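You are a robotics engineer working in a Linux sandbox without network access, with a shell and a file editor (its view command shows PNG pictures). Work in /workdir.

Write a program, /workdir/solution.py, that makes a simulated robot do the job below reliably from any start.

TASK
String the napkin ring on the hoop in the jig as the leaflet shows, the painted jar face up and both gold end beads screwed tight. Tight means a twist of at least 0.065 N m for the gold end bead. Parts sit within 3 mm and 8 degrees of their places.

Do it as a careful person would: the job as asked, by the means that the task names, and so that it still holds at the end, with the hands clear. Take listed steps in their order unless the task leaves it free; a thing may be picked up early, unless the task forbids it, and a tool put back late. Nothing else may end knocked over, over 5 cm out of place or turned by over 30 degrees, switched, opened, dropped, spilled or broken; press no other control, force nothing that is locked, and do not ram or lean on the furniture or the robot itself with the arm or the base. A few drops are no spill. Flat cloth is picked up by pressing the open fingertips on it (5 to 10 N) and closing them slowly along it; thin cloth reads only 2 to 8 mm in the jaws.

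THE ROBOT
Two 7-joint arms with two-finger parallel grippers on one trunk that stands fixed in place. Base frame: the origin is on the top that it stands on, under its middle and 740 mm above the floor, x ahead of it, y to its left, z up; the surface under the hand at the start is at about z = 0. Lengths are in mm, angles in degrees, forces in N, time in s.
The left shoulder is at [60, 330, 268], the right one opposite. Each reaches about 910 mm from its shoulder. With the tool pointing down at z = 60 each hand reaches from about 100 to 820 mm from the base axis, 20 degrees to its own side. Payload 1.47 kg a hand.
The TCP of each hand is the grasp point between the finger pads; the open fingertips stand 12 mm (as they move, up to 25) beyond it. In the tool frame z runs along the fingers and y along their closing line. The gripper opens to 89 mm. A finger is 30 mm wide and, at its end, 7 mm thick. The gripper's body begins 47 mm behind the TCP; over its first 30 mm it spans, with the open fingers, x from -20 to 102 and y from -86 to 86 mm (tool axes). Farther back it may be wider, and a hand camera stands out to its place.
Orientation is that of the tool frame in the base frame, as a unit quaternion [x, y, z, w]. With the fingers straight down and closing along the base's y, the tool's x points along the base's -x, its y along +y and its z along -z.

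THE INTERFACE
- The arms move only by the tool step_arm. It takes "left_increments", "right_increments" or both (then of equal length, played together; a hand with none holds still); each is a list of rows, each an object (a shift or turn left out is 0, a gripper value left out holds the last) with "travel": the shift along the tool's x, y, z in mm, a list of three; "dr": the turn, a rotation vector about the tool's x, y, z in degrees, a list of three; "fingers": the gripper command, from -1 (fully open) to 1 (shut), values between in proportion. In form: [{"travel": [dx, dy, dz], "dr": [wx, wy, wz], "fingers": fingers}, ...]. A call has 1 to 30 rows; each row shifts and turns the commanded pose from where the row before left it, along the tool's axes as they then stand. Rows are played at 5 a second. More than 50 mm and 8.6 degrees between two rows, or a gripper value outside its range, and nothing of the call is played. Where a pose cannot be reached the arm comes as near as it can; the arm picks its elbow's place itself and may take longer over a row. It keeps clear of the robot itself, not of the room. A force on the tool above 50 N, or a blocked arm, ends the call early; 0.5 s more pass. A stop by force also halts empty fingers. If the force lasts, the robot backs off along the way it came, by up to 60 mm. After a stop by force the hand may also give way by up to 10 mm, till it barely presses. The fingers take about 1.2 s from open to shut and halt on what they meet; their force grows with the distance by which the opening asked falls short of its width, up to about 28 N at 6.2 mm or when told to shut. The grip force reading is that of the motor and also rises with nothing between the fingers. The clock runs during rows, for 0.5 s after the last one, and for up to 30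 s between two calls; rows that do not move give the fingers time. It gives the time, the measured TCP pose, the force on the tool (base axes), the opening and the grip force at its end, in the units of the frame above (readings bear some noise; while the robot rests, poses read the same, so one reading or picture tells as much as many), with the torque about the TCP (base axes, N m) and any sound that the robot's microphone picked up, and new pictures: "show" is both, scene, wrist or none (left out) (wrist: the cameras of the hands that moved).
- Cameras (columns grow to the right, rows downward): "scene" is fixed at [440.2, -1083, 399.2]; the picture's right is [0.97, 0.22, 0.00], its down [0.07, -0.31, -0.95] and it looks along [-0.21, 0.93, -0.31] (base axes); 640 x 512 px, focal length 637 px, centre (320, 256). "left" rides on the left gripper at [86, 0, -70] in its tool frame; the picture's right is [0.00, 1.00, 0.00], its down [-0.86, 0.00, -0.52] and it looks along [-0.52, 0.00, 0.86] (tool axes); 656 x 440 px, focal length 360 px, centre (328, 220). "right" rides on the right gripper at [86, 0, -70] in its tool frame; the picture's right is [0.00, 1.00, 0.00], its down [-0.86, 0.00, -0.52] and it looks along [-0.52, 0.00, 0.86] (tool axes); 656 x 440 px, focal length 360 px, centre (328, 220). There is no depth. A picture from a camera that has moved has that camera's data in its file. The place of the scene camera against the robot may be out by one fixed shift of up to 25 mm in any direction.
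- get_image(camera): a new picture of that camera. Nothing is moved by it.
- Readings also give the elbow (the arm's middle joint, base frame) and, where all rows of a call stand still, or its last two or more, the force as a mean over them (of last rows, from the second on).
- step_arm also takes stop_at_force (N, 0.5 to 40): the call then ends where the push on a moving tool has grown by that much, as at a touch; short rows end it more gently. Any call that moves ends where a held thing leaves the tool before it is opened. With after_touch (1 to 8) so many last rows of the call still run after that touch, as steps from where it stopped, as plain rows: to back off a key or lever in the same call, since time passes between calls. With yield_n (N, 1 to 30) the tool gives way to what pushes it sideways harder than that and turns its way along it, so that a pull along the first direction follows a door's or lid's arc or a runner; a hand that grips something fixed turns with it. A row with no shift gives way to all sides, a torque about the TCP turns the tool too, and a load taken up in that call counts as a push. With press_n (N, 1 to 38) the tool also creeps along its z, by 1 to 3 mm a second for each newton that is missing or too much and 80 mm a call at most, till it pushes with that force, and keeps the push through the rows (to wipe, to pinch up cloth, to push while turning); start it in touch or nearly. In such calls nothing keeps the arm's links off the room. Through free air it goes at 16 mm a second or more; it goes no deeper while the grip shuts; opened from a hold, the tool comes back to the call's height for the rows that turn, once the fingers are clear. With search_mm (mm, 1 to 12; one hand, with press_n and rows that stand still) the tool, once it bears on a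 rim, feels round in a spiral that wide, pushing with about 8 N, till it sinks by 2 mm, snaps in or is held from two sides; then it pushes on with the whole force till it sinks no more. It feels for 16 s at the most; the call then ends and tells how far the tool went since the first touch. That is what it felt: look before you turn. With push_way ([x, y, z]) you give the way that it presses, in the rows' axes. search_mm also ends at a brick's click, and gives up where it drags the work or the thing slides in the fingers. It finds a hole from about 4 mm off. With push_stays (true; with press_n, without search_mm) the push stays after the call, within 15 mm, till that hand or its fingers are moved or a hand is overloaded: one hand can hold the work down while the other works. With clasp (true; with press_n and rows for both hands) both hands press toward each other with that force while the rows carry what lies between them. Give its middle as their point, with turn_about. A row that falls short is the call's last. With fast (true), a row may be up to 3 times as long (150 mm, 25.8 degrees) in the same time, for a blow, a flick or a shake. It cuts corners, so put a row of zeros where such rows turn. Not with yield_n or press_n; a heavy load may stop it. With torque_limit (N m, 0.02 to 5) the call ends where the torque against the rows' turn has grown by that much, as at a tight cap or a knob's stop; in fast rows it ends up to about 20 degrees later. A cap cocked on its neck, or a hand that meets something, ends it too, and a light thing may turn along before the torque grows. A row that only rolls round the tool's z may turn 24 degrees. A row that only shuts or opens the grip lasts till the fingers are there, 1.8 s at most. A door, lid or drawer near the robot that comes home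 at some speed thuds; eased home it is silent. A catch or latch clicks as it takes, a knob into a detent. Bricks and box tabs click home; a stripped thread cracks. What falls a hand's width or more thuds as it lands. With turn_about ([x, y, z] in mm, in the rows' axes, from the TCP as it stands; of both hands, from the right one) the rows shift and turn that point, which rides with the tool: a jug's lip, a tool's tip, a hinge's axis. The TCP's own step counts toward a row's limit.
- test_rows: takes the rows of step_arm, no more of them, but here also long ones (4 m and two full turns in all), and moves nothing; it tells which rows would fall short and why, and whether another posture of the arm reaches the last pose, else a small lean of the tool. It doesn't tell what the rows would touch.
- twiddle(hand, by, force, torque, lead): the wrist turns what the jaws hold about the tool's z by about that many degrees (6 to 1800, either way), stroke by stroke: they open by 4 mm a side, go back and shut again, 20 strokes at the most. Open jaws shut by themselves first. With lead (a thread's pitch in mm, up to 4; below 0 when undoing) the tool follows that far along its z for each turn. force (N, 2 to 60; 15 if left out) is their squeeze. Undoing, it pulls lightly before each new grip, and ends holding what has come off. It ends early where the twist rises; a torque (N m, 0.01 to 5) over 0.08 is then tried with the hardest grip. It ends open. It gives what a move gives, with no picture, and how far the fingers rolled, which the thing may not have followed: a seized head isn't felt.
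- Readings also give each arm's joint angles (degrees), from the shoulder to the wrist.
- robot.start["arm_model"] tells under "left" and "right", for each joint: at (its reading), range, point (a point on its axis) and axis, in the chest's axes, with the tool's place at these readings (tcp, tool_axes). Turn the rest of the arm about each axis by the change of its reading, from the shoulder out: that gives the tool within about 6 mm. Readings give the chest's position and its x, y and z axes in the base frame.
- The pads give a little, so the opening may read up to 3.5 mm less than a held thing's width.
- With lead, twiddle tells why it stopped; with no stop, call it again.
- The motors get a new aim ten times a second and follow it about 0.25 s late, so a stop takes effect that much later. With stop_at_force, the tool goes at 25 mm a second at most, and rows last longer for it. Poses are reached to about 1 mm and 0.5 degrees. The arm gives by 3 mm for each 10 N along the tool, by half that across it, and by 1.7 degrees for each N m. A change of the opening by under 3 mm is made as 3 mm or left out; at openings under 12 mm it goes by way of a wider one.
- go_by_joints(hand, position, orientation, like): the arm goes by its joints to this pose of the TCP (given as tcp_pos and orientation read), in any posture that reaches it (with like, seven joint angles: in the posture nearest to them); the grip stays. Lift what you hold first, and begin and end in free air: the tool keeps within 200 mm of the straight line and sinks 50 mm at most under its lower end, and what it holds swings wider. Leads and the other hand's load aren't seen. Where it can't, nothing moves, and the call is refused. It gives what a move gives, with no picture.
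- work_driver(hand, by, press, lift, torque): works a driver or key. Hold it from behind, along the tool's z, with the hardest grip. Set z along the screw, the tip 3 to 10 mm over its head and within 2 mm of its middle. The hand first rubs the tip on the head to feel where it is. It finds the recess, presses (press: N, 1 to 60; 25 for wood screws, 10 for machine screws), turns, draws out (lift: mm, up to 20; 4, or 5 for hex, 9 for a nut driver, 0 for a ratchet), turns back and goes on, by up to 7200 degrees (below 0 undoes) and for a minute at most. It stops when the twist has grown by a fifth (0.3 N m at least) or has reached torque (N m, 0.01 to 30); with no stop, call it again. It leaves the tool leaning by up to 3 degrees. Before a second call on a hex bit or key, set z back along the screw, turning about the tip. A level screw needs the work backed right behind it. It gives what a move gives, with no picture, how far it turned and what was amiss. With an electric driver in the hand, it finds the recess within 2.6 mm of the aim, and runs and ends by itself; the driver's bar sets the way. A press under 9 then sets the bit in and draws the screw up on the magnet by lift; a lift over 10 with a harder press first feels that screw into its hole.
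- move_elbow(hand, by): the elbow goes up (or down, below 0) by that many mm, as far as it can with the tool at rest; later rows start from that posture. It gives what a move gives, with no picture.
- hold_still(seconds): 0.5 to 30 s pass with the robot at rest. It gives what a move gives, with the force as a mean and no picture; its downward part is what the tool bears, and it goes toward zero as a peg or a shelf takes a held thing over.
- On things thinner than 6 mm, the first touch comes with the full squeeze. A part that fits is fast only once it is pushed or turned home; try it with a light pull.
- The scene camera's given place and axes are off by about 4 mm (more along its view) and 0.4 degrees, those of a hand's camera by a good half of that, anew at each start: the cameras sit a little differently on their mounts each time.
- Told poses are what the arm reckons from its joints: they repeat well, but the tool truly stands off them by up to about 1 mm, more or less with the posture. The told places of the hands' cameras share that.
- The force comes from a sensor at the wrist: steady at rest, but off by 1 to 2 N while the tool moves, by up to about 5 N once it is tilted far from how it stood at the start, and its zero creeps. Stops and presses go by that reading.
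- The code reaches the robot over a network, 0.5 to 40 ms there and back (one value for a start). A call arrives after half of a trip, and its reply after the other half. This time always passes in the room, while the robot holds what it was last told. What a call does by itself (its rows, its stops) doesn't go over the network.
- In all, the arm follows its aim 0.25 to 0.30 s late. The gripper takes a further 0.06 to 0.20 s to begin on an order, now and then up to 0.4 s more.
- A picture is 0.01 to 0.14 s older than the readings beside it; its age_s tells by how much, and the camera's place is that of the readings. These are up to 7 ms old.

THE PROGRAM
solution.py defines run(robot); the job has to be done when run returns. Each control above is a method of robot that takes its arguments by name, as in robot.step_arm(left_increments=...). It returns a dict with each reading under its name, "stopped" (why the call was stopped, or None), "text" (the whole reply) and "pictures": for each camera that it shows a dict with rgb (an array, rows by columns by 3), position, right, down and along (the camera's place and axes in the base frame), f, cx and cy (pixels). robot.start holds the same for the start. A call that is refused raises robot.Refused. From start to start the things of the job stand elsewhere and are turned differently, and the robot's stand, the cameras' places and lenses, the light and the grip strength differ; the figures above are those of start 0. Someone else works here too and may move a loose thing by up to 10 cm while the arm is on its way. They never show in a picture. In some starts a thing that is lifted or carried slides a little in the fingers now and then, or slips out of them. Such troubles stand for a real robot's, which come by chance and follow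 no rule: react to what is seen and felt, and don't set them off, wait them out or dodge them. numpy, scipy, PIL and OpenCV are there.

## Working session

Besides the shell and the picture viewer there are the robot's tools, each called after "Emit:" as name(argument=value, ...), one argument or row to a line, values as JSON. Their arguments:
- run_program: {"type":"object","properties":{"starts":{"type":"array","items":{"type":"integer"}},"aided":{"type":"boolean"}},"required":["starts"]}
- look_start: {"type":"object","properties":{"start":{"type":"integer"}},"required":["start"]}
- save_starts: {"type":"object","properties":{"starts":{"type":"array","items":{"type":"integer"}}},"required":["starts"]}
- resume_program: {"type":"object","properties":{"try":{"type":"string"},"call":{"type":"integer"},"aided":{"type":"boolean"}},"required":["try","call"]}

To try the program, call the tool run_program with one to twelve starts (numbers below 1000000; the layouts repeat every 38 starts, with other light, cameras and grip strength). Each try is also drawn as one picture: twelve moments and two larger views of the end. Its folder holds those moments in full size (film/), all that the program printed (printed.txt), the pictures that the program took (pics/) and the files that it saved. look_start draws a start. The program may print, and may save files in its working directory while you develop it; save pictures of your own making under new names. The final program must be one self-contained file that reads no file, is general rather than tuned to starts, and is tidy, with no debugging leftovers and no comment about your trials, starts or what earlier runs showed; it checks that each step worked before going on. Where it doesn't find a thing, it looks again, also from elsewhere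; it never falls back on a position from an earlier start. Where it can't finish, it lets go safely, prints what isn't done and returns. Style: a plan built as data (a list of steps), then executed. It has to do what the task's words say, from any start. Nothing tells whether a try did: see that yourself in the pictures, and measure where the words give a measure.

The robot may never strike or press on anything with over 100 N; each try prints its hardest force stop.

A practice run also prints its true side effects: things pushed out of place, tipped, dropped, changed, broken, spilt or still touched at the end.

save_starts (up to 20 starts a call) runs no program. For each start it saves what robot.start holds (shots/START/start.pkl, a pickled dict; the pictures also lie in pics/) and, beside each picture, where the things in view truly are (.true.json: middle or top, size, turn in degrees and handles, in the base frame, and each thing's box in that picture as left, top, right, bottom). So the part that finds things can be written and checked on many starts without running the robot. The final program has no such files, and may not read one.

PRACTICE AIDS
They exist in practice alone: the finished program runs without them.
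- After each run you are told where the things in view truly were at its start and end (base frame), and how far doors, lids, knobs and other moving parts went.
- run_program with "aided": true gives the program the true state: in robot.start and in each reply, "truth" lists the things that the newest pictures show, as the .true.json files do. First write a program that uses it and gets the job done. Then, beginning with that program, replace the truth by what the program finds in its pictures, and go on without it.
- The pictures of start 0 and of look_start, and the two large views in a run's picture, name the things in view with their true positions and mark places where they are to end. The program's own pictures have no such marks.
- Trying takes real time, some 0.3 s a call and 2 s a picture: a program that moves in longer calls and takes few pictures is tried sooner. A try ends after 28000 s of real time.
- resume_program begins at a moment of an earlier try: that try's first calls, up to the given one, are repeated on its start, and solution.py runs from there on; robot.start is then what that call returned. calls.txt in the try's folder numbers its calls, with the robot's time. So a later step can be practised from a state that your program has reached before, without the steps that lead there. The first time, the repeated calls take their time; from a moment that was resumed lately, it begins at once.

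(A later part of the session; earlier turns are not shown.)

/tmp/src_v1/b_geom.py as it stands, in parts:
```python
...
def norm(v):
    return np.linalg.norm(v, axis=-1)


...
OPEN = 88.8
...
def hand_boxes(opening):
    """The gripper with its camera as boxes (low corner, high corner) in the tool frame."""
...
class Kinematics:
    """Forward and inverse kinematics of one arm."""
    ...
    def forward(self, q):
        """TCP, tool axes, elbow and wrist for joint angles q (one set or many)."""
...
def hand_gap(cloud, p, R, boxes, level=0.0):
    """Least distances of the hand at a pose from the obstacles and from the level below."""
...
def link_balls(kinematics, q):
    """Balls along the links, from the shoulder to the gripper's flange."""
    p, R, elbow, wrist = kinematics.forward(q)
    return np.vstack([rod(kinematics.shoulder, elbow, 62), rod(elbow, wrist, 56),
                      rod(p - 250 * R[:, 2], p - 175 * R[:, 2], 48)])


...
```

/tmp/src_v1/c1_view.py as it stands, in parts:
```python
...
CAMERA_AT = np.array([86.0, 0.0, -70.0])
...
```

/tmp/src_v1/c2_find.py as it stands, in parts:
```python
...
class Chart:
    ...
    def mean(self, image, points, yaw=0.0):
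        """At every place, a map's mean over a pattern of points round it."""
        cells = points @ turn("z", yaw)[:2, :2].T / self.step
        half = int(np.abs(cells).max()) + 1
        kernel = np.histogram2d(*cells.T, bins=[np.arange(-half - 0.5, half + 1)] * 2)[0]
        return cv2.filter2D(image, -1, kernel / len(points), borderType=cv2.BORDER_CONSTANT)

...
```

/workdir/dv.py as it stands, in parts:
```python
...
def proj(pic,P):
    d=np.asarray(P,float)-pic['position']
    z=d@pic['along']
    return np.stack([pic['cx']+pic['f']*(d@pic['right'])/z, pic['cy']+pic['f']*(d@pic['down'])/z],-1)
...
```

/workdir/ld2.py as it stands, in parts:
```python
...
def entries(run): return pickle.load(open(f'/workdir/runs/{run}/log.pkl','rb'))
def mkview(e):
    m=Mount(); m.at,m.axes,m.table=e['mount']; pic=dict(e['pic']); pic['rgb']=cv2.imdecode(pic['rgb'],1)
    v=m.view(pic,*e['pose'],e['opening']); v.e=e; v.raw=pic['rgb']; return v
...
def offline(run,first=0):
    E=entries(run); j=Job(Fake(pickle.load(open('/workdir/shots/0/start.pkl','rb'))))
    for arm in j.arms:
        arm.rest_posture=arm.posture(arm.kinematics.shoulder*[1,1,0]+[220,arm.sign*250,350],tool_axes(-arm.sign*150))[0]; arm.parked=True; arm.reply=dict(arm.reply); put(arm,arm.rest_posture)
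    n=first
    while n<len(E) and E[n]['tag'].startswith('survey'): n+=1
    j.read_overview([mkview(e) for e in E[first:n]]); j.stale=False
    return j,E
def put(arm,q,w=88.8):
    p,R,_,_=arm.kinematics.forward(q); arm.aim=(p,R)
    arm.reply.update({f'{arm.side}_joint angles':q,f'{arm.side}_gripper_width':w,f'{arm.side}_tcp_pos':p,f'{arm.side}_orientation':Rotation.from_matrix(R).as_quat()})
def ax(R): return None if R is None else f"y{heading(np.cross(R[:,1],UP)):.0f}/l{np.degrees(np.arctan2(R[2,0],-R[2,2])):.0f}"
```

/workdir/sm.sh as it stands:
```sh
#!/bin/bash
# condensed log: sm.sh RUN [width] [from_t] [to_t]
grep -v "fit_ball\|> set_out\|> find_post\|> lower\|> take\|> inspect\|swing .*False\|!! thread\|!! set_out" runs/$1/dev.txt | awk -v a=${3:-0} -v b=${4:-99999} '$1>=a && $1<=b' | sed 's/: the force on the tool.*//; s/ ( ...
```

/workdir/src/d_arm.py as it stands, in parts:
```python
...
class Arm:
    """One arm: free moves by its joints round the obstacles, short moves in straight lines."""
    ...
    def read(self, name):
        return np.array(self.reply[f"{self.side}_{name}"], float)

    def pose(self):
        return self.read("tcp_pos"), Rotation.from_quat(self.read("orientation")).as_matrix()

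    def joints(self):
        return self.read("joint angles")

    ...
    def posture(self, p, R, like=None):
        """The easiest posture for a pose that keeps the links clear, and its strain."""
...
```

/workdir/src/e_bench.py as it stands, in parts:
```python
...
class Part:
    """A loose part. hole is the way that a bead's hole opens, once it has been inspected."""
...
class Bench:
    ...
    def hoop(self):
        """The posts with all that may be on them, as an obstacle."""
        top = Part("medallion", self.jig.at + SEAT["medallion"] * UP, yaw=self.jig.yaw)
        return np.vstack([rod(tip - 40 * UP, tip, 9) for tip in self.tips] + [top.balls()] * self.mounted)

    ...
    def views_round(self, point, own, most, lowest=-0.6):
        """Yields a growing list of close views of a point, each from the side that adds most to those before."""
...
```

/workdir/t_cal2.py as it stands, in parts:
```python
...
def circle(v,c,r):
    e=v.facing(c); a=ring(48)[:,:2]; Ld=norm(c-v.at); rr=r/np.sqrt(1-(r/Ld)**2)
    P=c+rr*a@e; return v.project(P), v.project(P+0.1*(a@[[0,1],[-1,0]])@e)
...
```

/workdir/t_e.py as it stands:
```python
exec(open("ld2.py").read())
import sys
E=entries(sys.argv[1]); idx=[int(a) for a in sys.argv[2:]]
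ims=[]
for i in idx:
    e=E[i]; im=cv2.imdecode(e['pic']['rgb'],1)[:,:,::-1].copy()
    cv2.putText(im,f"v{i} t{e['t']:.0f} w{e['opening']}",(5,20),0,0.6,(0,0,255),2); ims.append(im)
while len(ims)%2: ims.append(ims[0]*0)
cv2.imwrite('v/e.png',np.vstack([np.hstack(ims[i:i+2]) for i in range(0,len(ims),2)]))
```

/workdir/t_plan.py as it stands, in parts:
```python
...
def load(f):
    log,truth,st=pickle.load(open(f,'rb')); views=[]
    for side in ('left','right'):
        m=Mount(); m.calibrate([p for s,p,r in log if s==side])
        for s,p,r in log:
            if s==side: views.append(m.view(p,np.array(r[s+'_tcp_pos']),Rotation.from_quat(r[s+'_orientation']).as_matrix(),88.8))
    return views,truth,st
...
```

View /workdir/v/e.png

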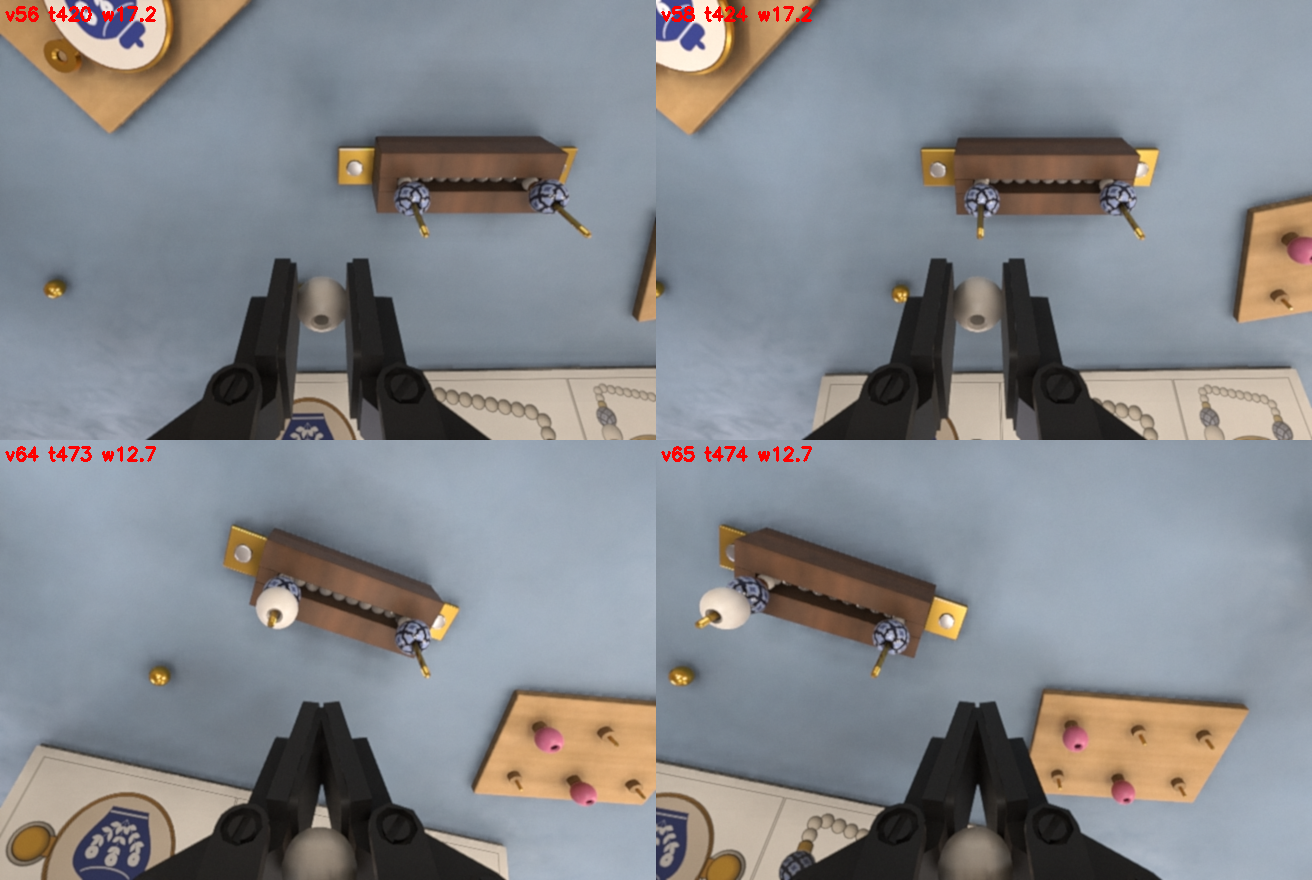

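```bash
cd /workdir; for r in runs/022_* runs/020_*; do echo $r $(grep "< take" $r/dev.txt | sed 's/.* w\([0-9.]*\).*/\1/' | tr '\n' ' '); done; ls runs/022_start42; grep -n "" runs/022_start42/calls.txt | sed -n '240,252p' | cut -c1-260
```

```text
runs/022_start41
runs/022_start42 14.0 16.4 16.8 17.2 16.4
runs/022_start49 12.7 12.7 16.8 17.2 17.2 17.2 16.4 16.4 16.0
runs/022_start53 16.0 17.3 17.3 17.3 17.3 57.6 12.8 12.8 13.4 13.4
runs/022_start56 16.8 17.8 16.1 16.1 17.1 17.1 17.1 17.1 57.7 14.0 14.0 14.0 14.0 14.0 14.0 14.0 14.0
runs/022_start58 16.7 17.1 17.7 17.1 16.4 17.1 17.1 17.1 57.7 13.9 13.9
runs/022_start65 13.3 16.4 16.1 17.2 16.1 16.9 57.7 14.0 14.0
runs/022_start68
runs/020_start0 12.9 17.0 17.0 17.0 17.0 17.0 57.7 14.1 14.1
runs/020_start14 13.6 12.8 16.8 17.1 17.1 17.1 57.7 12.8 12.8
runs/020_start2 17.2 16.8 16.0 16.4 57.6 13.7 12.7
calls.txt
dev.txt
film
film.png
log.pkl
pics
printed.txt
solution.py
240:240 484.0 s go_by_joints
241:241 485.8 s step_arm
242:242 490.0 s step_arm
243:243 493.8 s go_by_joints
244:244 497.0 s go_by_joints
245:245 497.0 s get_image
246:246 500.5 s go_by_joints
247:247 502.4 s step_arm
248:248 505.9 s go_by_joints
249:249 505.9 s get_image
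250:250 508.7 s go_by_joints
251:251 511.4 s go_by_joints
252:252 514.0 s go_by_joints
```

```bash
cd /workdir; ./sm.sh 022_start56 190 | grep -v "spot_ball\|find_hole\|spot_post" | awk '$1>700' | head -90
```

```text
 716 #358 = feel left [379.7 112.88 31.58] -> False p[379.7 113.2 31.8] F[1. 0.5 0.5] Mz-0.030 w30.1 
 720 #360 < take -> None p[367. 118.6 86.8] F[1. 0. 0.2] Mz-0.020 w17.1 at[-10.48 0. 21.19]
 720 #360 > put_down 
 732 #366 = feel left [314.14 140.17 18.1] -> True p[314. 139.6 25.9] F[-1.7 0.6 0.8] Mz0.200 w17.1 row13
 746 #376 < inspect -> True blue[302.3 130.2 8.] yaw -150.0 TRUE blue bead [302, 131, 8] y-89 t0
 746 #376 < set_out -> (Hold(blue[302.3 130.2 8.] yaw -150.0 left y-180/l0 at[0. 0. 19.1] then 0.0 direct)) 
 756 #381 = feel left [302.23 130.54 27.14] -> False p[302. 129.9 26.7] F[0. 0.2 -0.3] Mz0.000 w30.4 
 760 #383 < take -> None p[302.4 130.3 85.8] F[0.4 0. -0.2] Mz0.000 w17.1 at[0.23 -0. 18.7]
 767 #389 < find_post -> [283.01 -184.29 81.] 
 784 #395 = feel left [282.96 -184.27 60.5] -> True p[283.4 -184.4 64.5] F[0. 0.2 0.8] Mz0.000 w17.1 row3
 788 #397 > threaded blue 1
 796 #403 < threaded -> True TRUE blue bead [284, -185, 46] y-129 t0 TRUE brass hoo [308, -209, 46] y-45 t0
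 796 #403 > thread white 0
 804 #410 < inspect -> True white[405.8 -142.6 8.] TRUE white bea [406, -143, 8] y10 t0
 804 #410 < set_out -> (Hold(white[405.8 -142.6 8.] left y0/l0 at[0. 0. 19.1] then 0.0 direct)) 
 816 #415 = feel left [406.02 -142.59 27.15] -> False p[405.6 -142.9 26.8] F[0.3 0. 0.2] Mz0.000 w29.7 
 819 #417 < take -> None p[406.5 -143. 85.6] F[0.1 -0.1 0.2] Mz0.010 w17.1 at[-0.42 0. 18.99]
 824 #422 < find_post -> [331.84 -234.16 81.] 
 836 #427 = feel left [331.76 -234.51 77.29] -> True p[331.3 -234.7 81.2] F[-0.1 0.7 1.1] Mz0.000 w17.1 row12
 839 #429 > threaded white 0
 846 #435 < threaded -> True TRUE white bea [332, -234, 63] y90 t0 TRUE brass hoo [308, -209, 46] y-45 t0
 846 #435 > thread white 1
 855 #441 < inspect -> True white[115.9 -30.8 22.] TRUE white bea [116, -31, 22] y-26 t0
 855 #441 < set_out -> (Hold(white[115.9 -30.8 22.] left y165/l0 at[0. 0. 19.1] then 0.0 direct)) 
 864 #446 = feel left [115.47 -30.84 41.15] -> False p[115.1 -30.9 41.1] F[0.3 0.7 0.1] Mz0.010 w30.1 
 868 #448 < take -> None p[115.3 -31. 99.5] F[-0.2 0. 0.2] Mz0.010 w17.1 at[0.29 -0. 19.29]
 874 #453 < find_post -> [283.11 -183.94 81.] 
 886 #458 = feel left [283.5 -183.92 77.6] -> True p[283.4 -183.9 81.7] F[0.3 0.3 1.1] Mz0.010 w17.1 row12
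 889 #460 > threaded white 1
 897 #466 < threaded -> True TRUE white bea [282, -183, 63] y168 t2 TRUE brass hoo [308, -209, 46] y-45 t0
 897 #466 > mount 
 911 #473 = fit_medallion (v128 v129) [469.5 -252. 13. 0. 0. 154.] (3 3 4 5 5 8) .. -> ([469.84 -252.18 24.07 1.11 -0.07 153.33] 0.90) TRUE jar medal [470, -252, 22] y-27 t0
 911 #473 < inspect_medallion -> True 
 916 #476 = fit_medallion (v130) [469.84 -252.18 24.07 0. 0. 153.33] (2 2 0.50 2 2 3) (0) -> ([469.01 -251.75 23.73 -0.38 -0.16 153.14] 0.93) TRUE jar medal [470, -252, 22] y-27 t0
 921 #478 = feel right [469.01 -251.75 38.11] -> False p[469.7 -251.9 38.6] F[0.1 -0.2 0.4] Mz0.010 w73.5 
 925 #480 < take -> None p[469.8 -251.2 96.3] F[0.4 -0.2 -0.1] Mz0.000 w57.7 at[-0.81 0. 15.17]
 929 #485 < find_post -> [332.49 -233.41 81.] 
 933 #489 < find_post -> [282.66 -183.99 81.] 
 935 #491 = fit_medallion (v135) [306.53 -208.02 123.73 0. 0. -45.65] (3 3 3 1 6 4) .. -> ([306.49 -208.28 123.87 -0.04 0.47 -46.15] 0.65) TRUE jar medal [307, -209, 122] y-46 t1
 943 #494 = feel right [308.1 -208.92 85.84] -> True p[308.6 -208.3 89.8] F[0. -0.2 1.] Mz0.000 w57.7 row22
 946 #496 > on_hoop 
 955 #501 = fit_medallion (v136 v137) [307.57 -208.7 74.8 0. 0. 135.24] (2 2 2 4 2 2) .. -> ([308.47 -209.01 75.1 1.33 -0.03 135.27] 0.79) TRUE jar medal [309, -209, 73] y-45 t0
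 955 #501 < on_hoop -> True 
 955 #501 > thread gold 0
 989 #523 < inspect -> True gold[563.2 -320.6 5.4] TRUE gold end [564, -320, 6] y-128 t0
 989 #523 < set_out -> (Hold(gold[563.2 -320.6 5.4] right y-75/l0 at[0. 0. 21.7] then 0.0 direct)) 
 1003 #529 = feel right [563.47 -320.89 27.1] -> False p[563.2 -320.6 27.] F[0.2 -0.2 0.3] Mz0.010 w24.5 
 1007 #531 < take -> None p[563. -320.9 85.3] F[0.2 -0.4 0.1] Mz0.010 w14.0 at[-0.35 0. 21.6]
 1013 #536 = fit_medallion (v147 v148) [307.57 -208.7 74.8 0. 0. 135.24] (2 2 0.10 1 0.30 1) .. -> ([308.37 -208.49 74.86 0.82 -0.28 135.02] 0.57) TRUE jar medal [309, -209, 73] y-45 t0
 1013 #536 < find_post -> [332.81 -233.32 81.] 
 1018 #540 = feel right [333.07 -233.32 99.71] -> True p[333.2 -233.8 103.4] F[0.2 -0.3 0.8] Mz0.000 w13.6 row13
 1026 #543 > capped gold 0
 1036 #550 = feel right [332.85 -233.27 101.9] -> False p[332.4 -233.5 102.1] F[0. -0.2 0.3] Mz0.010 w24.8 
 1040 #553 < capped -> True 
 1040 #553 > tighten 0
 1048 #559 = feel right [332.93 -233.13 101.9] -> False p[332.9 -233.2 102.] F[0.2 -0.2 0.2] Mz0.010 w24.8 
 1136 #589 = swing right y60/l0 -> True y65/l0 p[332.7 -233.4 101.9] F[0.2 0. 0.4] Mz-0.040 w12.9 row30: the torque grew by the amount asked; the commanded pose is now the measured one
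 1142 #593 = swing right y60/l0 -> True y177/l0 p[332.4 -233.1 101.6] F[0.4 0. 0.2] Mz-0.050 w14.0 row3: the torque grew by the amount asked; the commanded pose is now the measured one
 1144 #595 > thread gold 1
 1185 #612 ## go_by_joints stopped (right hand)
 1196 #620 < inspect -> True gold[224.7 -247. 5.4] TRUE gold end [225, -247, 6] y60 t0
 1196 #620 < set_out -> (Hold(gold[224.7 -247. 5.4] left y60/l0 at[0. 0. 21.7] then 0.0 direct)) 
 1214 #627 = feel left [224.47 -246.12 27.1] -> False p[224.8 -246.3 26.4] F[0.4 0.1 -0.2] Mz0.010 w24.8 
 1217 #629 < take -> None p[225.2 -246.2 85.7] F[0.3 0.4 0.] Mz0.000 w14.0 at[-0.24 0. 22.3]
 1223 #635 = fit_medallion (v163 v164) [307.73 -208.66 74.8 0. 0. 135.47] (2 2 0.10 1 0.30 1) .. -> ([310.61 -210.66 74.81 0.01 0.1 136.74] 0.32) TRUE jar medal [323, -204, 77] y-65 t7
 1223 #635 !! find_post the medallion doesn't show in its place
 1223 #635 > put_down 
 1232 #638 = feel left [299.76 132. 21.3] -> True p[300.1 131.9 27.6] F[0.1 0.3 -0.1] Mz0.000 w14.0 row15
 1235 #640 > capped gold 1
 1245 #647 = feel left [284.4 -186.08 101.9] -> False p[284.8 -186.6 102.7] F[-0.1 0.3 1.] Mz0.020 w24.8 
 1250 #650 < capped -> False 
 1250 #650 > thread gold 1
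 1290 #677 < inspect -> True gold[299.7 131.6 5.4] yaw 180.0 TRUE gold end [300, 132, 6] y0 t0
 1290 #677 < set_out -> (Hold(gold[299.7 131.6 5.4] yaw 180.0 left y-180/l0 at[0. 0. 21.7] then 0.0 direct)) 
 1301 #683 = feel left [299.51 131.38 27.1] -> False p[299.9 131.5 27.6] F[0. -0.1 -0.3] Mz0.000 w24.8 
 1304 #685 < take -> None p[299.5 131.6 85.] F[0.2 -0.3 -0.6] Mz0.000 w14.0 at[-0.29 0. 22.1]
 1310 #691 = fit_medallion (v176 v177) [307.73 -208.66 74.8 0. 0. 135.47] (2 2 0.10 1 0.30 1) .. -> ([309.66 -209.77 74.79 1.07 0.08 135.81] 0.36) TRUE jar medal [321, -202, 76] y-66 t4
 1310 #691 !! find_post the medallion doesn't show in its place
 1310 #691 > put_down 
 1318 #694 = feel left [299.71 132. 21.1] -> True p[300.3 132.2 27.2] F[-0.1 0.1 0.2] Mz0.000 w14.0 row15
 1322 #696 > capped gold 1
 1332 #703 = feel left [282.35 -185.67 101.9] -> False p[282.6 -186.2 102.3] F[0.2 0.1 0.3] Mz0.020 w24.8 
 1336 #706 < capped -> False 
 1336 #706 > thread gold 1
 1375 #731 < inspect -> True gold[300.2 132.3 5.4] yaw 180.0 TRUE gold end [300, 132, 6] y-179 t0
 1375 #731 < set_out -> (Hold(gold[300.2 132.3 5.4] yaw 180.0 left y-180/l0 at[0. 0. 21.7] then 0.0 direct)) 
 1386 #737 = feel left [299.81 132.5 27.1] -> False p[300.4 132.4 27.1] F[-0.1 -0.1 0.2] Mz0.010 w25.2 
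 1390 #739 < take -> None p[300. 132.3 85.3] F[0.1 -0.3 -0.5] Mz0.010 w14.0 at[-0.59 -0. 21.6]
 1395 #745 = fit_medallion (v189 v190) [307.73 -208.66 74.8 0. 0. 135.47] (2 2 0.10 1 0.30 1) .. -> ([305.51 -212.09 74.81 -0.2 -0.05 137.09] 0.33) TRUE jar medal [317, -201, 73] y-63 t0
 1395 #745 !! find_post the medallion doesn't show in its place
```

```bash
cd /workdir; awk '$1>=1142 && $1<=1200' runs/022_start56/dev.txt | cut -c1-230; python - <<'E'
import pickle,numpy as np
np.set_printoptions(suppress=True,linewidth=200,precision=1)
M=pickle.load(open('runs/022_start56/moves.pkl','rb'))
for t,k,r in M:
    if 1140<t<1200: print(round(t),k['hand'],np.round(k['position']),np.round(k['like']),np.round(r[k['hand']+'_joint angles']),r[k['hand']+'_gripper_width'])
E
cat runs/022_start56/printed.txt | head -30
```

```text
 1142 #593   = swing right y60/l0 -> True y177/l0 p[ 332.4 -233.1  101.6] F[0.4 0.  0.2] Mz-0.050 w14.0 stopped in row 3 (right hand): the torque grew by the amount asked; the commanded pose is now the measured one
 1144 #595  > thread  gold 1
 1144 #595   > set_out  gold (1)
 1144 #595    > inspect  gold[ 224. -246.    7.]
 1152 #599     = spot_ball (v154) gold [ 224. -246.    7.] (12 12 12) -> ([ 225.6 -246.4    8.2] 1.75) 
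 1161 #602     = spot_ball (v154 v155) gold [ 224. -246.    7.] (12 12 12) -> ([ 224.3 -246.7    6.3] 1.78) 
 1161 #602     = fit_ball (v154 v155) gold [ 224.3 -246.7    6.3] (1 1 1) -> ([ 224.46 -246.84    5.71] 0.80) 
 1161 #602     = find_hole  -> ([0.81 0.57 0.12] 0.33) tilt 97
 1168 #605     = fit_ball (v154 v155 v156) gold [ 224.46 -246.84    5.71] (1 1 1) -> ([ 224.54 -246.82    5.74] 0.78) 
 1168 #605     = find_hole  -> ([0.81 0.57 0.12] 0.33) tilt 97
 1172 #608     = fit_ball (v154 v155 v156 v157) gold [ 224.54 -246.82    5.74] (1 1 1) -> ([ 224.51 -246.82    5.75] 0.78) 
 1172 #608     = find_hole  -> ([ 0.03 -0.83 -0.56] 0.28) tilt 56
 1180 #611     = fit_ball (v154 v155 v156 v157 v158) gold [ 224.51 -246.82    5.75] (1 1 1) -> ([ 224.49 -246.85    5.76] 0.74) 
 1180 #611     = find_hole  -> ([-0.83  0.42 -0.37] 0.33) tilt 68
 1185 #612        ## go_by_joints stopped (right hand): the force on the tool passed its limit at 63 N (the readings are from after the stop); the commanded pose is now the measured one []
 1190 #615     = fit_ball (v154 v155 v156 v157 v158 v159) gold [ 224.49 -246.85    5.76] (1 1 1) -> ([ 224.5  -246.84    5.76] 0.69) 
 1190 #615     = find_hole  -> ([-0.83  0.42 -0.37] 0.33) tilt 68
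 1193 #618     = fit_ball (v154 v155 v156 v157 v158 v159 v160) gold [ 224.5  -246.84    5.76] (1 1 1) -> ([ 224.53 -246.82    5.77] 0.66) 
 1193 #618     = find_hole  -> ([-0.83  0.42 -0.37] 0.33) tilt 68
 1196 #620     = fit_ball (v154 v155 v156 v157 v158 v159 v160 v161) gold [ 224.53 -246.82    5.77] (1 1 1) -> ([ 224.61 -246.8     5.77] 0.68) 
 1196 #620     = find_hole  -> ([-0.04 -0.8  -0.6 ] 0.35) tilt 53
 1196 #620     = fit_ball (v154 v155 v156 v157 v158 v159 v160 v161) gold [ 224.61 -246.8     5.4 ] (1 1 0.02) -> ([ 224.73 -246.99    5.4 ] 0.60) 
 1196 #620    < inspect  -> True gold[ 224.7 -247.     5.4] tilt 0 az -180 TRUE gold end  [225, -247, 6] y60 t0
 1196 #620   < set_out  -> (Hold(gold[ 224.7 -247.     5.4] tilt 0 az -180 left y60/l0 at[ 0.   0.  21.7] then 0.0 direct)) 
 1196 #620   > take  Hold(gold[ 224.7 -247.     5.4] tilt 0 az -180 left y60/l0 at[ 0.   0.  21.7] then 0.0 direct)
set the gold end beads out clear of the hoop: no gold part is to be seen
thread a blue bead on the first post: there is no clear way for the arm
thread a blue bead on the first post: there is no clear way for the arm
thread a blue bead on the second post: no blue part is to be seen
set a gold end bead on the second post: the medallion doesn't show in its place
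set a gold end bead on the second post: the medallion doesn't show in its place
set a gold end bead on the second post: the medallion doesn't show in its place
set a gold end bead on the second post: the medallion doesn't show in its place
set a gold end bead on the second post: the medallion doesn't show in its place
set a gold end bead on the second post: the medallion doesn't show in its place
The napkin ring is strung and both end beads are tight.Traceback (most recent call last):
  File "<stdin>", line 3, in <module>
FileNotFoundError: [Errno 2] No such file or directory: 'runs/022_start56/moves.pkl'
```

```bash
cd /workdir; sed -n '596,606p' runs/022_start56/calls.txt; cat > t_f.py <<'E'
exec(open("ld2.py").read())
j,E=offline('022_start56')
for i in range(153,163):
    e=E[i]; print(i,e['side'],round(e['t']),e['pose'][0],ax(e['pose'][1]), 'cam',e['pose'][0]+e['pose'][1]@CAMERA_AT)
j.mounted=True; j.tips=np.array([[332.8,-233.3,81],[282.7,-184,81]]); j.room.things['hoop']=j.hoop()
arm=j.arms[1]; e=E[158]
q,s=arm.posture(*e['pose']); print(q,s); put(arm,q)
print(hand_gap(j.room.things['hoop'],*e['pose'],hand_boxes(OPEN)))
print(j.jig, j.room.things['hoop'][:,2].max())
E
python t_f.py; python t_e.py 022_start56 157 158 159 160
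```

```text
596 1191.5 s go_by_joints
597 1193.1 s go_by_joints
598 1193.1 s get_image
599 1195.7 s go_by_joints
600 1195.7 s get_image
601 1198.1 s go_by_joints
602 1200.0 s step_arm
603 1206.5 s go_by_joints
604 1208.0 s go_by_joints
605 1208.0 s get_image
606 1210.5 s step_arm
153 right 1043 [ 332.4 -278.3  139.2] y180/l0 cam [ 418.4  -278.47  209.2 ]
154 right 1152 [ 205.2 -246.4   55.5] y180/l6 cam [ 282.83 -246.41  134.68]
155 right 1161 [ 209.4 -233.8   55.5] y-40/l-37 cam [ 124.35 -162.83   60.57]
156 right 1168 [ 234.8 -310.6   73.6] y100/l-37 cam [ 253.6  -419.78   78.28]
157 right 1172 [ 284.5 -141.4   96.6] y-120/l-37 cam [339.79 -45.37 100.79]
158 right 1180 [ 216.6 -243.9   57.9] y-20/l-24 cam [ 116.05 -207.36   87.05]
159 right 1190 [ 284.5 -268.4  142.5] y160/l-9 cam [ 374.56 -301.13  198.29]
160 right 1193 [ 316.5 -324.    96. ] y140/l-37 cam [ 401.18 -395.45  100.48]
161 right 1196 [ 235.3 -310.3   73.8] y100/l-37 cam [ 254.44 -419.43   78.32]
162 left 1208 [ 225.  -247.1   84.7] y60/l0 cam [ 181.99 -321.43  154.85]
[ 49.53  -9.14  32.32 170.99 137.56 -28.14 141.  ] 3.262503613741426
(np.float64(25.82889693997253), np.float64(40.38561499734763))
Frame(at=array([ 309., -210.,    0.]), yaw=np.float64(134.4)) 81.0
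```

View /workdir/v/e.png

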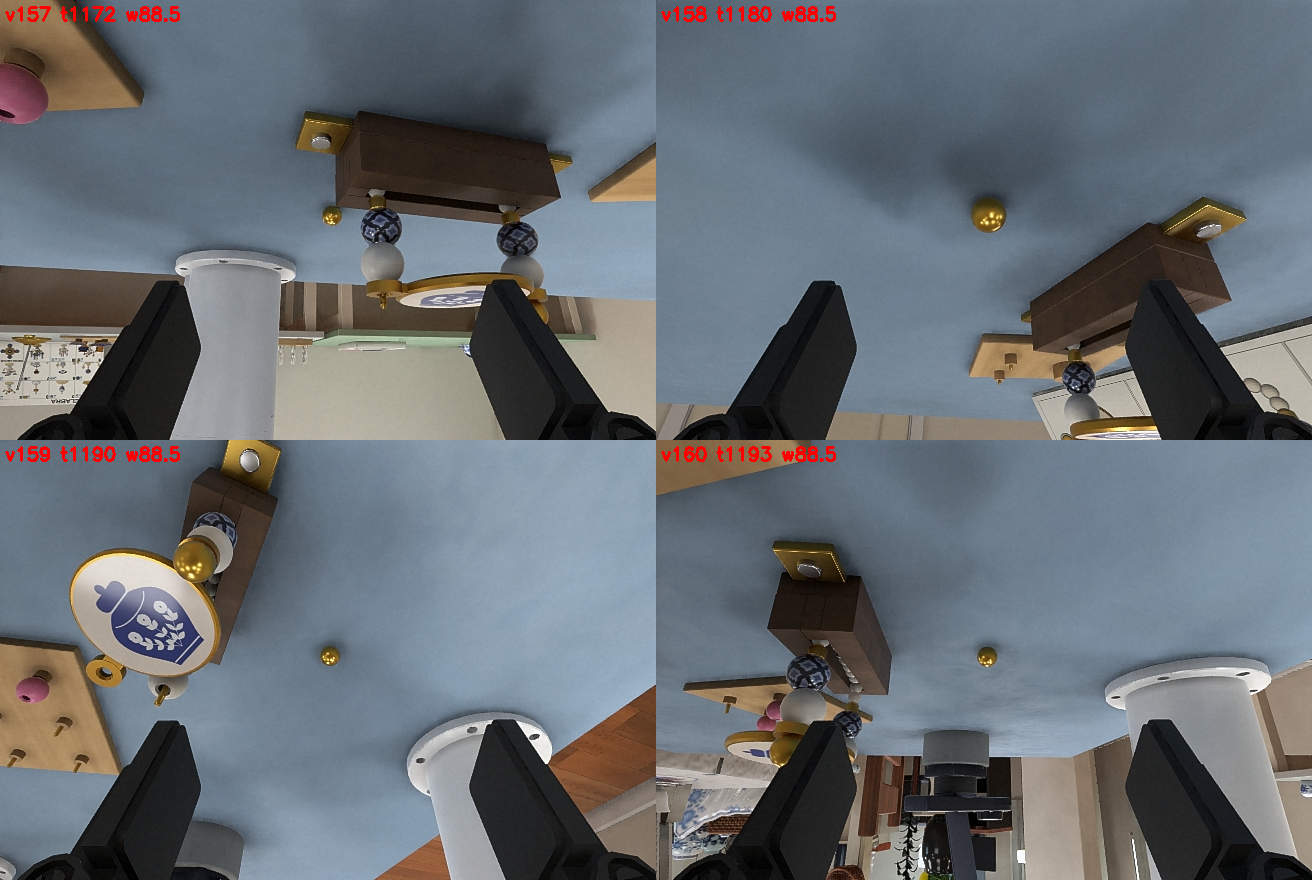

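```bash
cd /workdir; sed -n '586,596p' runs/022_start56/calls.txt; cat >> t_f.py <<'E'
class Rob:
    class Refused(Exception): pass
    def go_by_joints(s,hand,position,like,orientation):
        a=[x for x in j.arms if x.side==hand][0]
        q0=a.joints(); q1=np.array(like)
        P=[a.kinematics.forward(q) for q in np.linspace(q0,q1,40)]
        g=[hand_gap(j.room.things['hoop'],p,R,hand_boxes(OPEN))[0] for p,R,_,_ in P]
        print('MOVE',hand,q0.round(),'->',q1.round(),np.round(position),'min hoop gap',round(min(g)),np.argmin(g))
        put(a,q1); return dict(a.reply,stopped=None)
for a in j.arms: a.robot=Rob()
idx=[154]
def look(self):
    print('LOOK',self.pose()[0],ax(self.pose()[1])); v=mkview(E[idx[0]]); idx[0]+=1; return v
Arm.look=look
put(arm,arm.posture(*E[153]['pose'])[0]); arm.parked=False
b=[p for p in j.parts if p.kind=='gold' and norm(p.at-[224,-246,7])<10]
b=b[0] if b else Part('gold',np.array([224.,-246,7]))
for n,v in enumerate(j.views_round(b.at,b,6)): pass
E
python t_f.py | tail -32
```

```text
586 1170.3 s go_by_joints
587 1171.7 s go_by_joints
588 1171.7 s get_image
589 1175.8 s go_by_joints
590 1180.3 s go_by_joints
591 1180.3 s get_image
592 1184.7 s go_by_joints
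593 1186.6 s go_by_joints
594 1190.2 s go_by_joints
595 1190.2 s get_image
596 1191.5 s go_by_joints
154 right 1152 [ 205.2 -246.4   55.5] y180/l6 cam [ 282.83 -246.41  134.68]
155 right 1161 [ 209.4 -233.8   55.5] y-40/l-37 cam [ 124.35 -162.83   60.57]
156 right 1168 [ 234.8 -310.6   73.6] y100/l-37 cam [ 253.6  -419.78   78.28]
157 right 1172 [ 284.5 -141.4   96.6] y-120/l-37 cam [339.79 -45.37 100.79]
158 right 1180 [ 216.6 -243.9   57.9] y-20/l-24 cam [ 116.05 -207.36   87.05]
159 right 1190 [ 284.5 -268.4  142.5] y160/l-9 cam [ 374.56 -301.13  198.29]
160 right 1193 [ 316.5 -324.    96. ] y140/l-37 cam [ 401.18 -395.45  100.48]
161 right 1196 [ 235.3 -310.3   73.8] y100/l-37 cam [ 254.44 -419.43   78.32]
162 left 1208 [ 225.  -247.1   84.7] y60/l0 cam [ 181.99 -321.43  154.85]
[ 49.53  -9.14  32.32 170.99 137.56 -28.14 141.  ] 3.262503613741426
(np.float64(25.82889693997253), np.float64(40.38561499734763))
Frame(at=array([ 309., -210.,    0.]), yaw=np.float64(134.4)) 81.0
MOVE right [ 13. -32.  -2. 162.  -1.  51.  12.] -> [  84.  -43.  -24.  146.  157.  -73. -108.] [ 205. -246.  250.] min hoop gap 37 0
MOVE right [  84.  -43.  -24.  146.  157.  -73. -108.] -> [ 85. -19. -34. 167. 147. -29. -99.] [ 205. -246.   55.] min hoop gap 37 39
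LOOK [ 205.33 -246.     54.91] y180/l6
MOVE right [ 85. -19. -34. 167. 147. -29. -99.] -> [  82.  -40.  -20.  127.  162.  -89. -114.] [ 205. -246.  360.] min hoop gap 32 7
MOVE right [  82.  -40.  -20.  127.  162.  -89. -114.] -> [130.  20. -43. 157. 152. -35. 153.] [ 209. -234.   55.] min hoop gap 21 39
LOOK [ 209.43 -233.78   54.77] y-40/l-37
MOVE right [130.  20. -43. 157. 152. -35. 153.] -> [136.   7. -42. 153. 152. -52. 156.] [ 177. -207.  111.] min hoop gap 21 0
MOVE right [136.   7. -42. 153. 152. -52. 156.] -> [ -25.  -34.   -3.  136. -147.  -90. -111.] [ 221. -265.  360.] min hoop gap 40 0
MOVE right [ -25.  -34.   -3.  136. -147.  -90. -111.] -> [-102.   20.   58.  164. -151.  -28. -150.] [ 221. -265.   55.] min hoop gap 32 39
LOOK [ 220.7  -264.73   54.77] y80/l-37
MOVE right [-102.   20.   58.  164. -151.  -28. -150.] -> [ -25.  -34.   -3.  136. -147.  -90. -111.] [ 221. -265.  360.] min hoop gap 32 0
MOVE right [ -25.  -34.   -3.  136. -147.  -90. -111.] -> [ 44. -24.   4. 137.  -6. 103. -12.] [ 208. -206.  250.] min hoop gap 40 0
MOVE right [ 44. -24.   4. 137.  -6. 103. -12.] -> [ 46.   8.   0. 132.  -8.  76.  -9.] [ 285. -141.   96.] min hoop gap 16 39
LOOK [ 284.5  -141.2    95.98] y-120/l-37
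MOVE right [ 46.   8.   0. 132.  -8.  76.  -9.] -> [ 44. -24.   4. 137.  -6. 103. -12.] [ 208. -206.  250.] min hoop gap 16 0
MOVE right [ 44. -24.   4. 137.  -6. 103. -12.] -> [ -25.  -34.   -3.  136. -147.  -90. -111.] [ 221. -265.  360.] min hoop gap 40 0
MOVE right [ -25.  -34.   -3.  136. -147.  -90. -111.] -> [-102.   20.   58.  164. -151.  -28. -150.] [ 221. -265.   55.] min hoop gap 32 39
LOOK [ 220.7  -264.73   54.77] y80/l-37
MOVE right [-102.   20.   58.  164. -151.  -28. -150.] -> [-102.   20.   58.  164. -151.  -28. -150.] [ 221. -265.   55.] min hoop gap 32 0
LOOK [ 220.7  -264.73   54.77] y80/l-37
```

```bash
cd /workdir; cat t_moves.py; for s in 56 53 58 49 65 42; do echo == $s; python t_moves.py 022_start$s 2>&1 | cut -c1-160 | head -12; done
```

```text
import pickle,sys
import numpy as np
for run in sys.argv[1:]:
    L=pickle.load(open(f'runs/{run}/log.pkl','rb')); last={}
    print('==',run)
    for n,e in enumerate(L):
        for t in e['truth'] or []:
            if 'board' in t['name'] or 'jig' in t['name'] or 'leaflet' in t['name'] or 'hoop' in t['name']:
                c=np.array(t['centre'],float); k=t['name']
                if k in last and (np.linalg.norm(c-last[k][0])>1.8 or abs(t['yaw']-last[k][1])>1.5): print('  v',n,'t',e['t'],e['tag'][:40],k,last[k],'->',c,t['yaw'],t['tilt'])
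                last[k]=(c,t['yaw'],e['t'])
== 56
== 022_start56
  v 103 t 709.5 take  Hold(blue[377.9 114.3   8.4] tilt  napkin ring leaflet (array([ 575., -106.,  133.]), -49.0, 695.3) -> [ 578. -110.  133.] -49.0 0
  v 158 t 1180.3 inspect  gold[ 224. -246.    7.] bead board (array([172., -29.,  12.]), -26.0, 1171.7) -> [250.  -5.  12.] -29.0 0
  v 159 t 1190.2 inspect  gold[ 224. -246.    7.] brass hoop (array([ 308., -209.,   46.]), -45.0, 1180.3) -> [ 310. -210.   51.] -45.0 7
  v 180 t 1341.6 inspect  gold[300.  132.    5.4] yaw 180 brass hoop (array([ 309., -210.,   50.]), -45.0, 1327.0) -> [ 307. -208.   46.] -45.0 0
== 53
== 022_start53
  v 34 t 219.9 threaded  blue 0 brass hoop (array([535.,  80.,  46.]), 180.0, 195.8) -> [535.  80.  46.] -180.0 0
  v 45 t 321.0 threaded  blue 1 brass hoop (array([535.,  80.,  46.]), -180.0, 297.2) -> [535.  80.  46.] 180.0 0
  v 53 t 375.8 threaded  white 0 brass hoop (array([535.,  80.,  46.]), 180.0, 358.5) -> [535.  80.  46.] -180.0 0
  v 61 t 434.6 threaded  white 1 brass hoop (array([535.,  80.,  46.]), -180.0, 417.0) -> [535.  80.  46.] 180.0 0
  v 81 t 660.8 take  Hold(gold[436.4  81.9   5.4] tilt  brass hoop (array([535.,  80.,  46.]), 180.0, 549.8) -> [535.  80.  46.] -180.0 0
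  v 99 t 816.6 capped  gold 1 brass hoop (array([535.,  80.,  46.]), -180.0, 791.7) -> [535.  80.  46.] 180.0 0
  v 134 t 1105.1 stand_back  brass hoop (array([535.,  80.,  46.]), 180.0, 994.1) -> [535.  80.  46.] -180.0 0
== 58
== 022_start58
  v 34 t 224.4 threaded  blue 0 brass hoop (array([535.,  80.,  46.]), 180.0, 199.7) -> [535.  80.  46.] -180.0 0
  v 107 t 775.0 threaded  white 1 brass hoop (array([535.,  80.,  46.]), -180.0, 757.1) -> [535.  80.  46.] 180.0 0
  v 131 t 907.5 capped  gold 0 brass hoop (array([535.,  80.,  46.]), 180.0, 891.2) -> [535.  80.  46.] -180.0 0
  v 147 t 1091.9 capped  gold 1 brass hoop (array([535.,  80.,  46.]), -180.0, 1075.6) -> [535.  80.  46.] 180.0 0
  v 151 t 1214.2 stand_back  brass hoop (array([535.,  80.,  46.]), 180.0, 1106.3) -> [535.  80.  46.] -180.0 0
== 49
== 022_start49
  v 74 t 647.6 threaded  blue 1 napkin ring leaflet (array([439., -65., 133.]), -28.0, 639.5) -> [ 586. -157.  133.] -23.0 0
== 65
== 022_start65
== 42
== 022_start42
```

```bash
cd /workdir; for s in 53 58 49 56; do echo == $s; grep -n -B4 -A3 "thud" runs/022_start$s/dev.txt | grep -v fit_ball | sed 's/  */ /g' | cut -c1-190 | head -30; done
```

```text
== 53
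== 58
88- 262 #141 !! put_down the arm can't go there (it found no way there; nothing moved)
89- 262 #141 > thread blue 1
90- 262 #141 > set_out blue (1)
91- 262 #141 > inspect blue[796. 140. 22.]
92: 265 #142 ## step_arm None ['heard: thud']
93- 267 #144 = spot_ball (v39) blue [796. 140. 22.] (12 12 12) -> ([800. 148.3 24.5] 0.72) 
94- 270 #147 = spot_ball (v39 v40) blue [796. 140. 22.] (12 12 12) -> ([798.9 149.1 8.8] 0.66) 
95- 277 #150 = spot_ball (v39 v40 v41) blue [796. 140. 22.] (12 12 12) -> ([798.6 149.7 9.7] 0.53) 
--
129- 398 #209 !! put_down the arm can't go there (it found no way there; nothing moved)
130- 398 #209 > thread blue 1
131- 398 #209 > set_out blue (1)
132- 398 #209 > inspect blue[ -50. -334. 22.]
133: 401 #210 ## step_arm None ['heard: thud']
134- 433 #216 = spot_ball (v59) blue [ -50. -334. 22.] (12 12 12) -> ([ -52. -342.1 34.3] 0.59) 
135- 433 #216 < inspect -> False blue[ -50. -334. 22.] TRUE gold end [259, 154, 6] y89 t0
136- 433 #216 > inspect blue[568. 46. 7.]
== 49
137- 393 #193 !! put_down the arm can't go there (it found no way there; nothing moved)
138- 393 #193 > thread blue 0
139- 393 #193 > set_out blue (0)
140- 393 #193 > inspect blue[ 38. -196. 22.]
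141: 398 #194 ## step_arm None ['heard: thud']
142- 405 #197 = spot_ball (v50) blue [ 38. -196. 22.] (12 12 12) -> ([ 27.5 -200.9 13.8] 1.22) 
143- 407 #199 = spot_ball (v50 v51) blue [ 38. -196. 22.] (12 12 12) -> ([ 31. -204. 9.4] 1.15) 
--
272- 768 #389 !! put_down the arm can't go there (it found no way there; nothing moved)
273- 768 #389 > thread blue 1
274- 768 #389 > set_out blue (1)
275- 768 #389 > inspect blue[ -16. -298. 7.]
276: 772 #390 ## step_arm None ['heard: thud']
277- 814 #395 = spot_ball (v93) blue [ -16. -298. 7.] (12 12 12) -> ([ -8. -304.2 16.4] 0.76) 
278- 831 #402 = spot_ball (v93 v94) blue [ -16. -298. 7.] (12 12 12) -> ([ -11.5 -310.6 15. ] 0.56) 
279- 831 #402 < inspect -> False blue[ -16. -298. 7.] TRUE white bea [108, -164, 16] y59 t114
== 56
107- 390 #203 !! put_down there is no clear way for the arm
108- 390 #203 > thread blue 0
109- 390 #203 > set_out blue (0)
110- 390 #203 > inspect blue[70. 26. 7.]
111: 405 #204 ## step_arm None ['heard: thud']
112- 424 #208 = spot_ball (v64) blue [70. 26. 7.] (12 12 12) -> ([70. 24. 7.] 1.77) 
113- 447 #215 = spot_ball (v64 v65) blue [70. 26. 7.] (12 12 12) -> ([73.3 27. 8.7] 1.80) 
```

```bash
cd /workdir; awk '$1>=615 && $1<=650' runs/022_start49/dev.txt | grep -v fit_ball | sed 's/  */ /g' | cut -c1-200; awk '$2>=630 && $2<=650' runs/022_start49/calls.txt; cat > t_f.py <<'E'
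exec(open("ld2.py").read())
import sys
run=sys.argv[1]
j,E=offline(run)
for i in range(int(sys.argv[2]),int(sys.argv[3])):
    e=E[i]; a=j.arms[e['side']=='right']; q,s=a.posture(*e['pose']); print(i,e['side'],round(e['t']),e['tag'][:20],e['pose'][0],ax(e['pose'][1]), None if q is None else q.round(),round(s,1))
L=j.room.things['leaflet']; print(L[:,:3].mean(0),[t for t in E[3]['truth'] if 'leaflet' in t['name']])
E
python t_f.py 022_start49 70 77; python t_f.py 022_start56 100 105
```

```text
 615 #304 = spot_ball (v69 v70) blue [ 261.44 -303.61 45.8 ] (4 4 6) -> ([ 261.44 -303.61 46.4 ] 2.21) 
 615 #304 < threaded -> True TRUE blue bead [262, -303, 46] y115 t0 TRUE brass hoo [237, -279, 46] y-45 t0
 615 #304 > thread blue 1
 615 #304 > set_out blue (1)
 615 #304 > inspect blue[100. 2. 22.]
 626 #308 = spot_ball (v71) blue [100. 2. 22.] (12 12 12) -> ([100. 2. 22.] 0.05) 
 626 #308 < inspect -> False blue[100. 2. 22.] TRUE pink bead [152, -138, 22] y-34 t0
 626 #308 > inspect blue[ 14. 266. 7.]
 629 #312 = spot_ball (v72) blue [ 14. 266. 7.] (12 12 12) -> ([ 22. 262. 12.] 0.55) 
 629 #312 < inspect -> False blue[ 14. 266. 7.] TRUE blue bead [282, 18, 11] y-67 t90
 629 #312 !! set_out no blue part is to be seen
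 629 #312 !! thread no blue part is to be seen
 629 #312 > threaded blue 1
 648 #320 = spot_ball (v73 v74) blue [ 212.51 -253.99 45.8 ] (4 4 6) -> ([ 216.51 -254.49 41.8 ] 0.43) 
 648 #320 < threaded -> False TRUE brass hoo [237, -279, 46] y-45 t0 TRUE brass hoo [237, -279, 46] y-45 t0
 648 #320 > thread blue 1
 648 #320 > set_out blue (1)
 648 #320 > survey 
301 633.0 s go_by_joints
302 638.4 s go_by_joints
303 639.5 s go_by_joints
304 639.5 s get_image
305 641.0 s go_by_joints
306 645.9 s go_by_joints
307 647.6 s go_by_joints
308 647.6 s get_image
309 649.8 s go_by_joints
70 right 615 threaded  blue 0 [ 266.6 -301.6   96.7] y20/l-9 [ -50.  -25.   39.  160. -145.  -38.  -60.] 3.1
71 right 626 inspect  blue[100.   [117.3  31.5  60.7] y60/l26 [  34.   21.   45.  126.   -7.   64. -156.] 1.5
72 right 629 inspect  blue[ 14. 2 [-10.4 224.1  85.8] y60/l-24 [ 69.  24.  33. 120. -56.  32. -96.] 0.7
73 right 640 threaded  blue 1 [ 196.  -224.9   84.6] y120/l26 [ 62. -40.   2. 176. -23.  61. 138.] 1.8
74 right 648 threaded  blue 1 [ 216.8 -257.6   96.9] y-40/l-9 [ 87. -23. -35. 162. 147. -43. 120.] 3.0
75 right 654 survey  [ 323.  -387.   335.2] y150/l25 [ -5. -63.   1. 152. -10.  69.  27.] 0.0
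76 right 656 survey  [ 488.6 -254.2  330.8] y170/l31 [ 11. -29.   3. 138. -15.  43.  33.] 0.0
[448.92 -47.94 132.5 ] [{'name': 'napkin ring leaflet', 'centre': [439.0, -65.0, 133.0], 'size': [420.0, 193.0, 265.0], 'yaw': -28.0, 'tilt': 0, 'foot_top_z': [0.0, 265.0]}]
100 left 673 survey  [202.3   5.5 340.1] y-170/l20 [ 80. -26.  -1. 126. -21.  81.  93.] 0.1
101 left 685 inspect  blue[376. 1 [344.3 100.3  45.4] y-160/l26 [-23.   2.  68. 154. -64.  29. 123.] 1.1
102 left 695 inspect  blue[376. 1 [361.8 123.7  55.1] y-40/l-37 [  93.   26.  -72.  170.  -42.  -48. -147.] 2.5
103 left 710 take  Hold(blue[377. [368.4 119.2  87.3] y154/l20 [ 26. -11.   8. 164. -10.   8.  18.] 0.0
104 left 742 inspect  blue[300. 1 [293.1 127.   58.6] y40/l-24 [ 41.  -8.  12. 159. -40.  37. -54.] 0.2
[594.31 -92.12 132.5 ] [{'name': 'napkin ring leaflet', 'centre': [575.0, -106.0, 133.0], 'size': [420.0, 193.0, 265.0], 'yaw': -49.0, 'tilt': 0, 'foot_top_z': [0.0, 265.0]}]
```

```bash
cd /workdir; cat > t_g.py <<'E'
exec(open("ld2.py").read())
ims=[]
for n in (0,11):
    st=pickle.load(open(f'shots/{n}/start.pkl','rb')); pic=st['pictures']['scene']; im=cv2.resize(pic['rgb'][:,:,::-1].copy(),None,fx=2,fy=2,interpolation=cv2.INTER_CUBIC)
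    for side in ('left','right'):
        k=Kinematics(st,side); q=np.array(st[side+'_joint angles'])
        B=link_balls(k,q); uv=dv.proj(pic,B[:,:3])*2; d=(B[:,:3]-pic['position'])@pic['along']
        if side=='right':
          for (u,v),r in zip(uv,2*pic['f']*B[:,3]/d): cv2.circle(im,(int(u),int(v)),int(r),(0,0,255),1)
    ims.append(im[:760,100:1000])
print(k.range.T)
cv2.imwrite('v/e.png',np.hstack(ims))
print([t['name'] for t in entries('022_start56')[3]['truth']])
E
python t_g.py
```

```text
[[-175. -116. -175.   -3. -175.  -95. -175.]
 [ 175.  118.  175.  181.  175.  178.  175.]]
['white bead', 'blue bead', 'blue bead', 'white bead', 'jar medallion', 'gold end bead', 'gold end bead', 'napkin ring leaflet', 'pink bead', 'pink bead', 'bead board', 'brass hoop']
```

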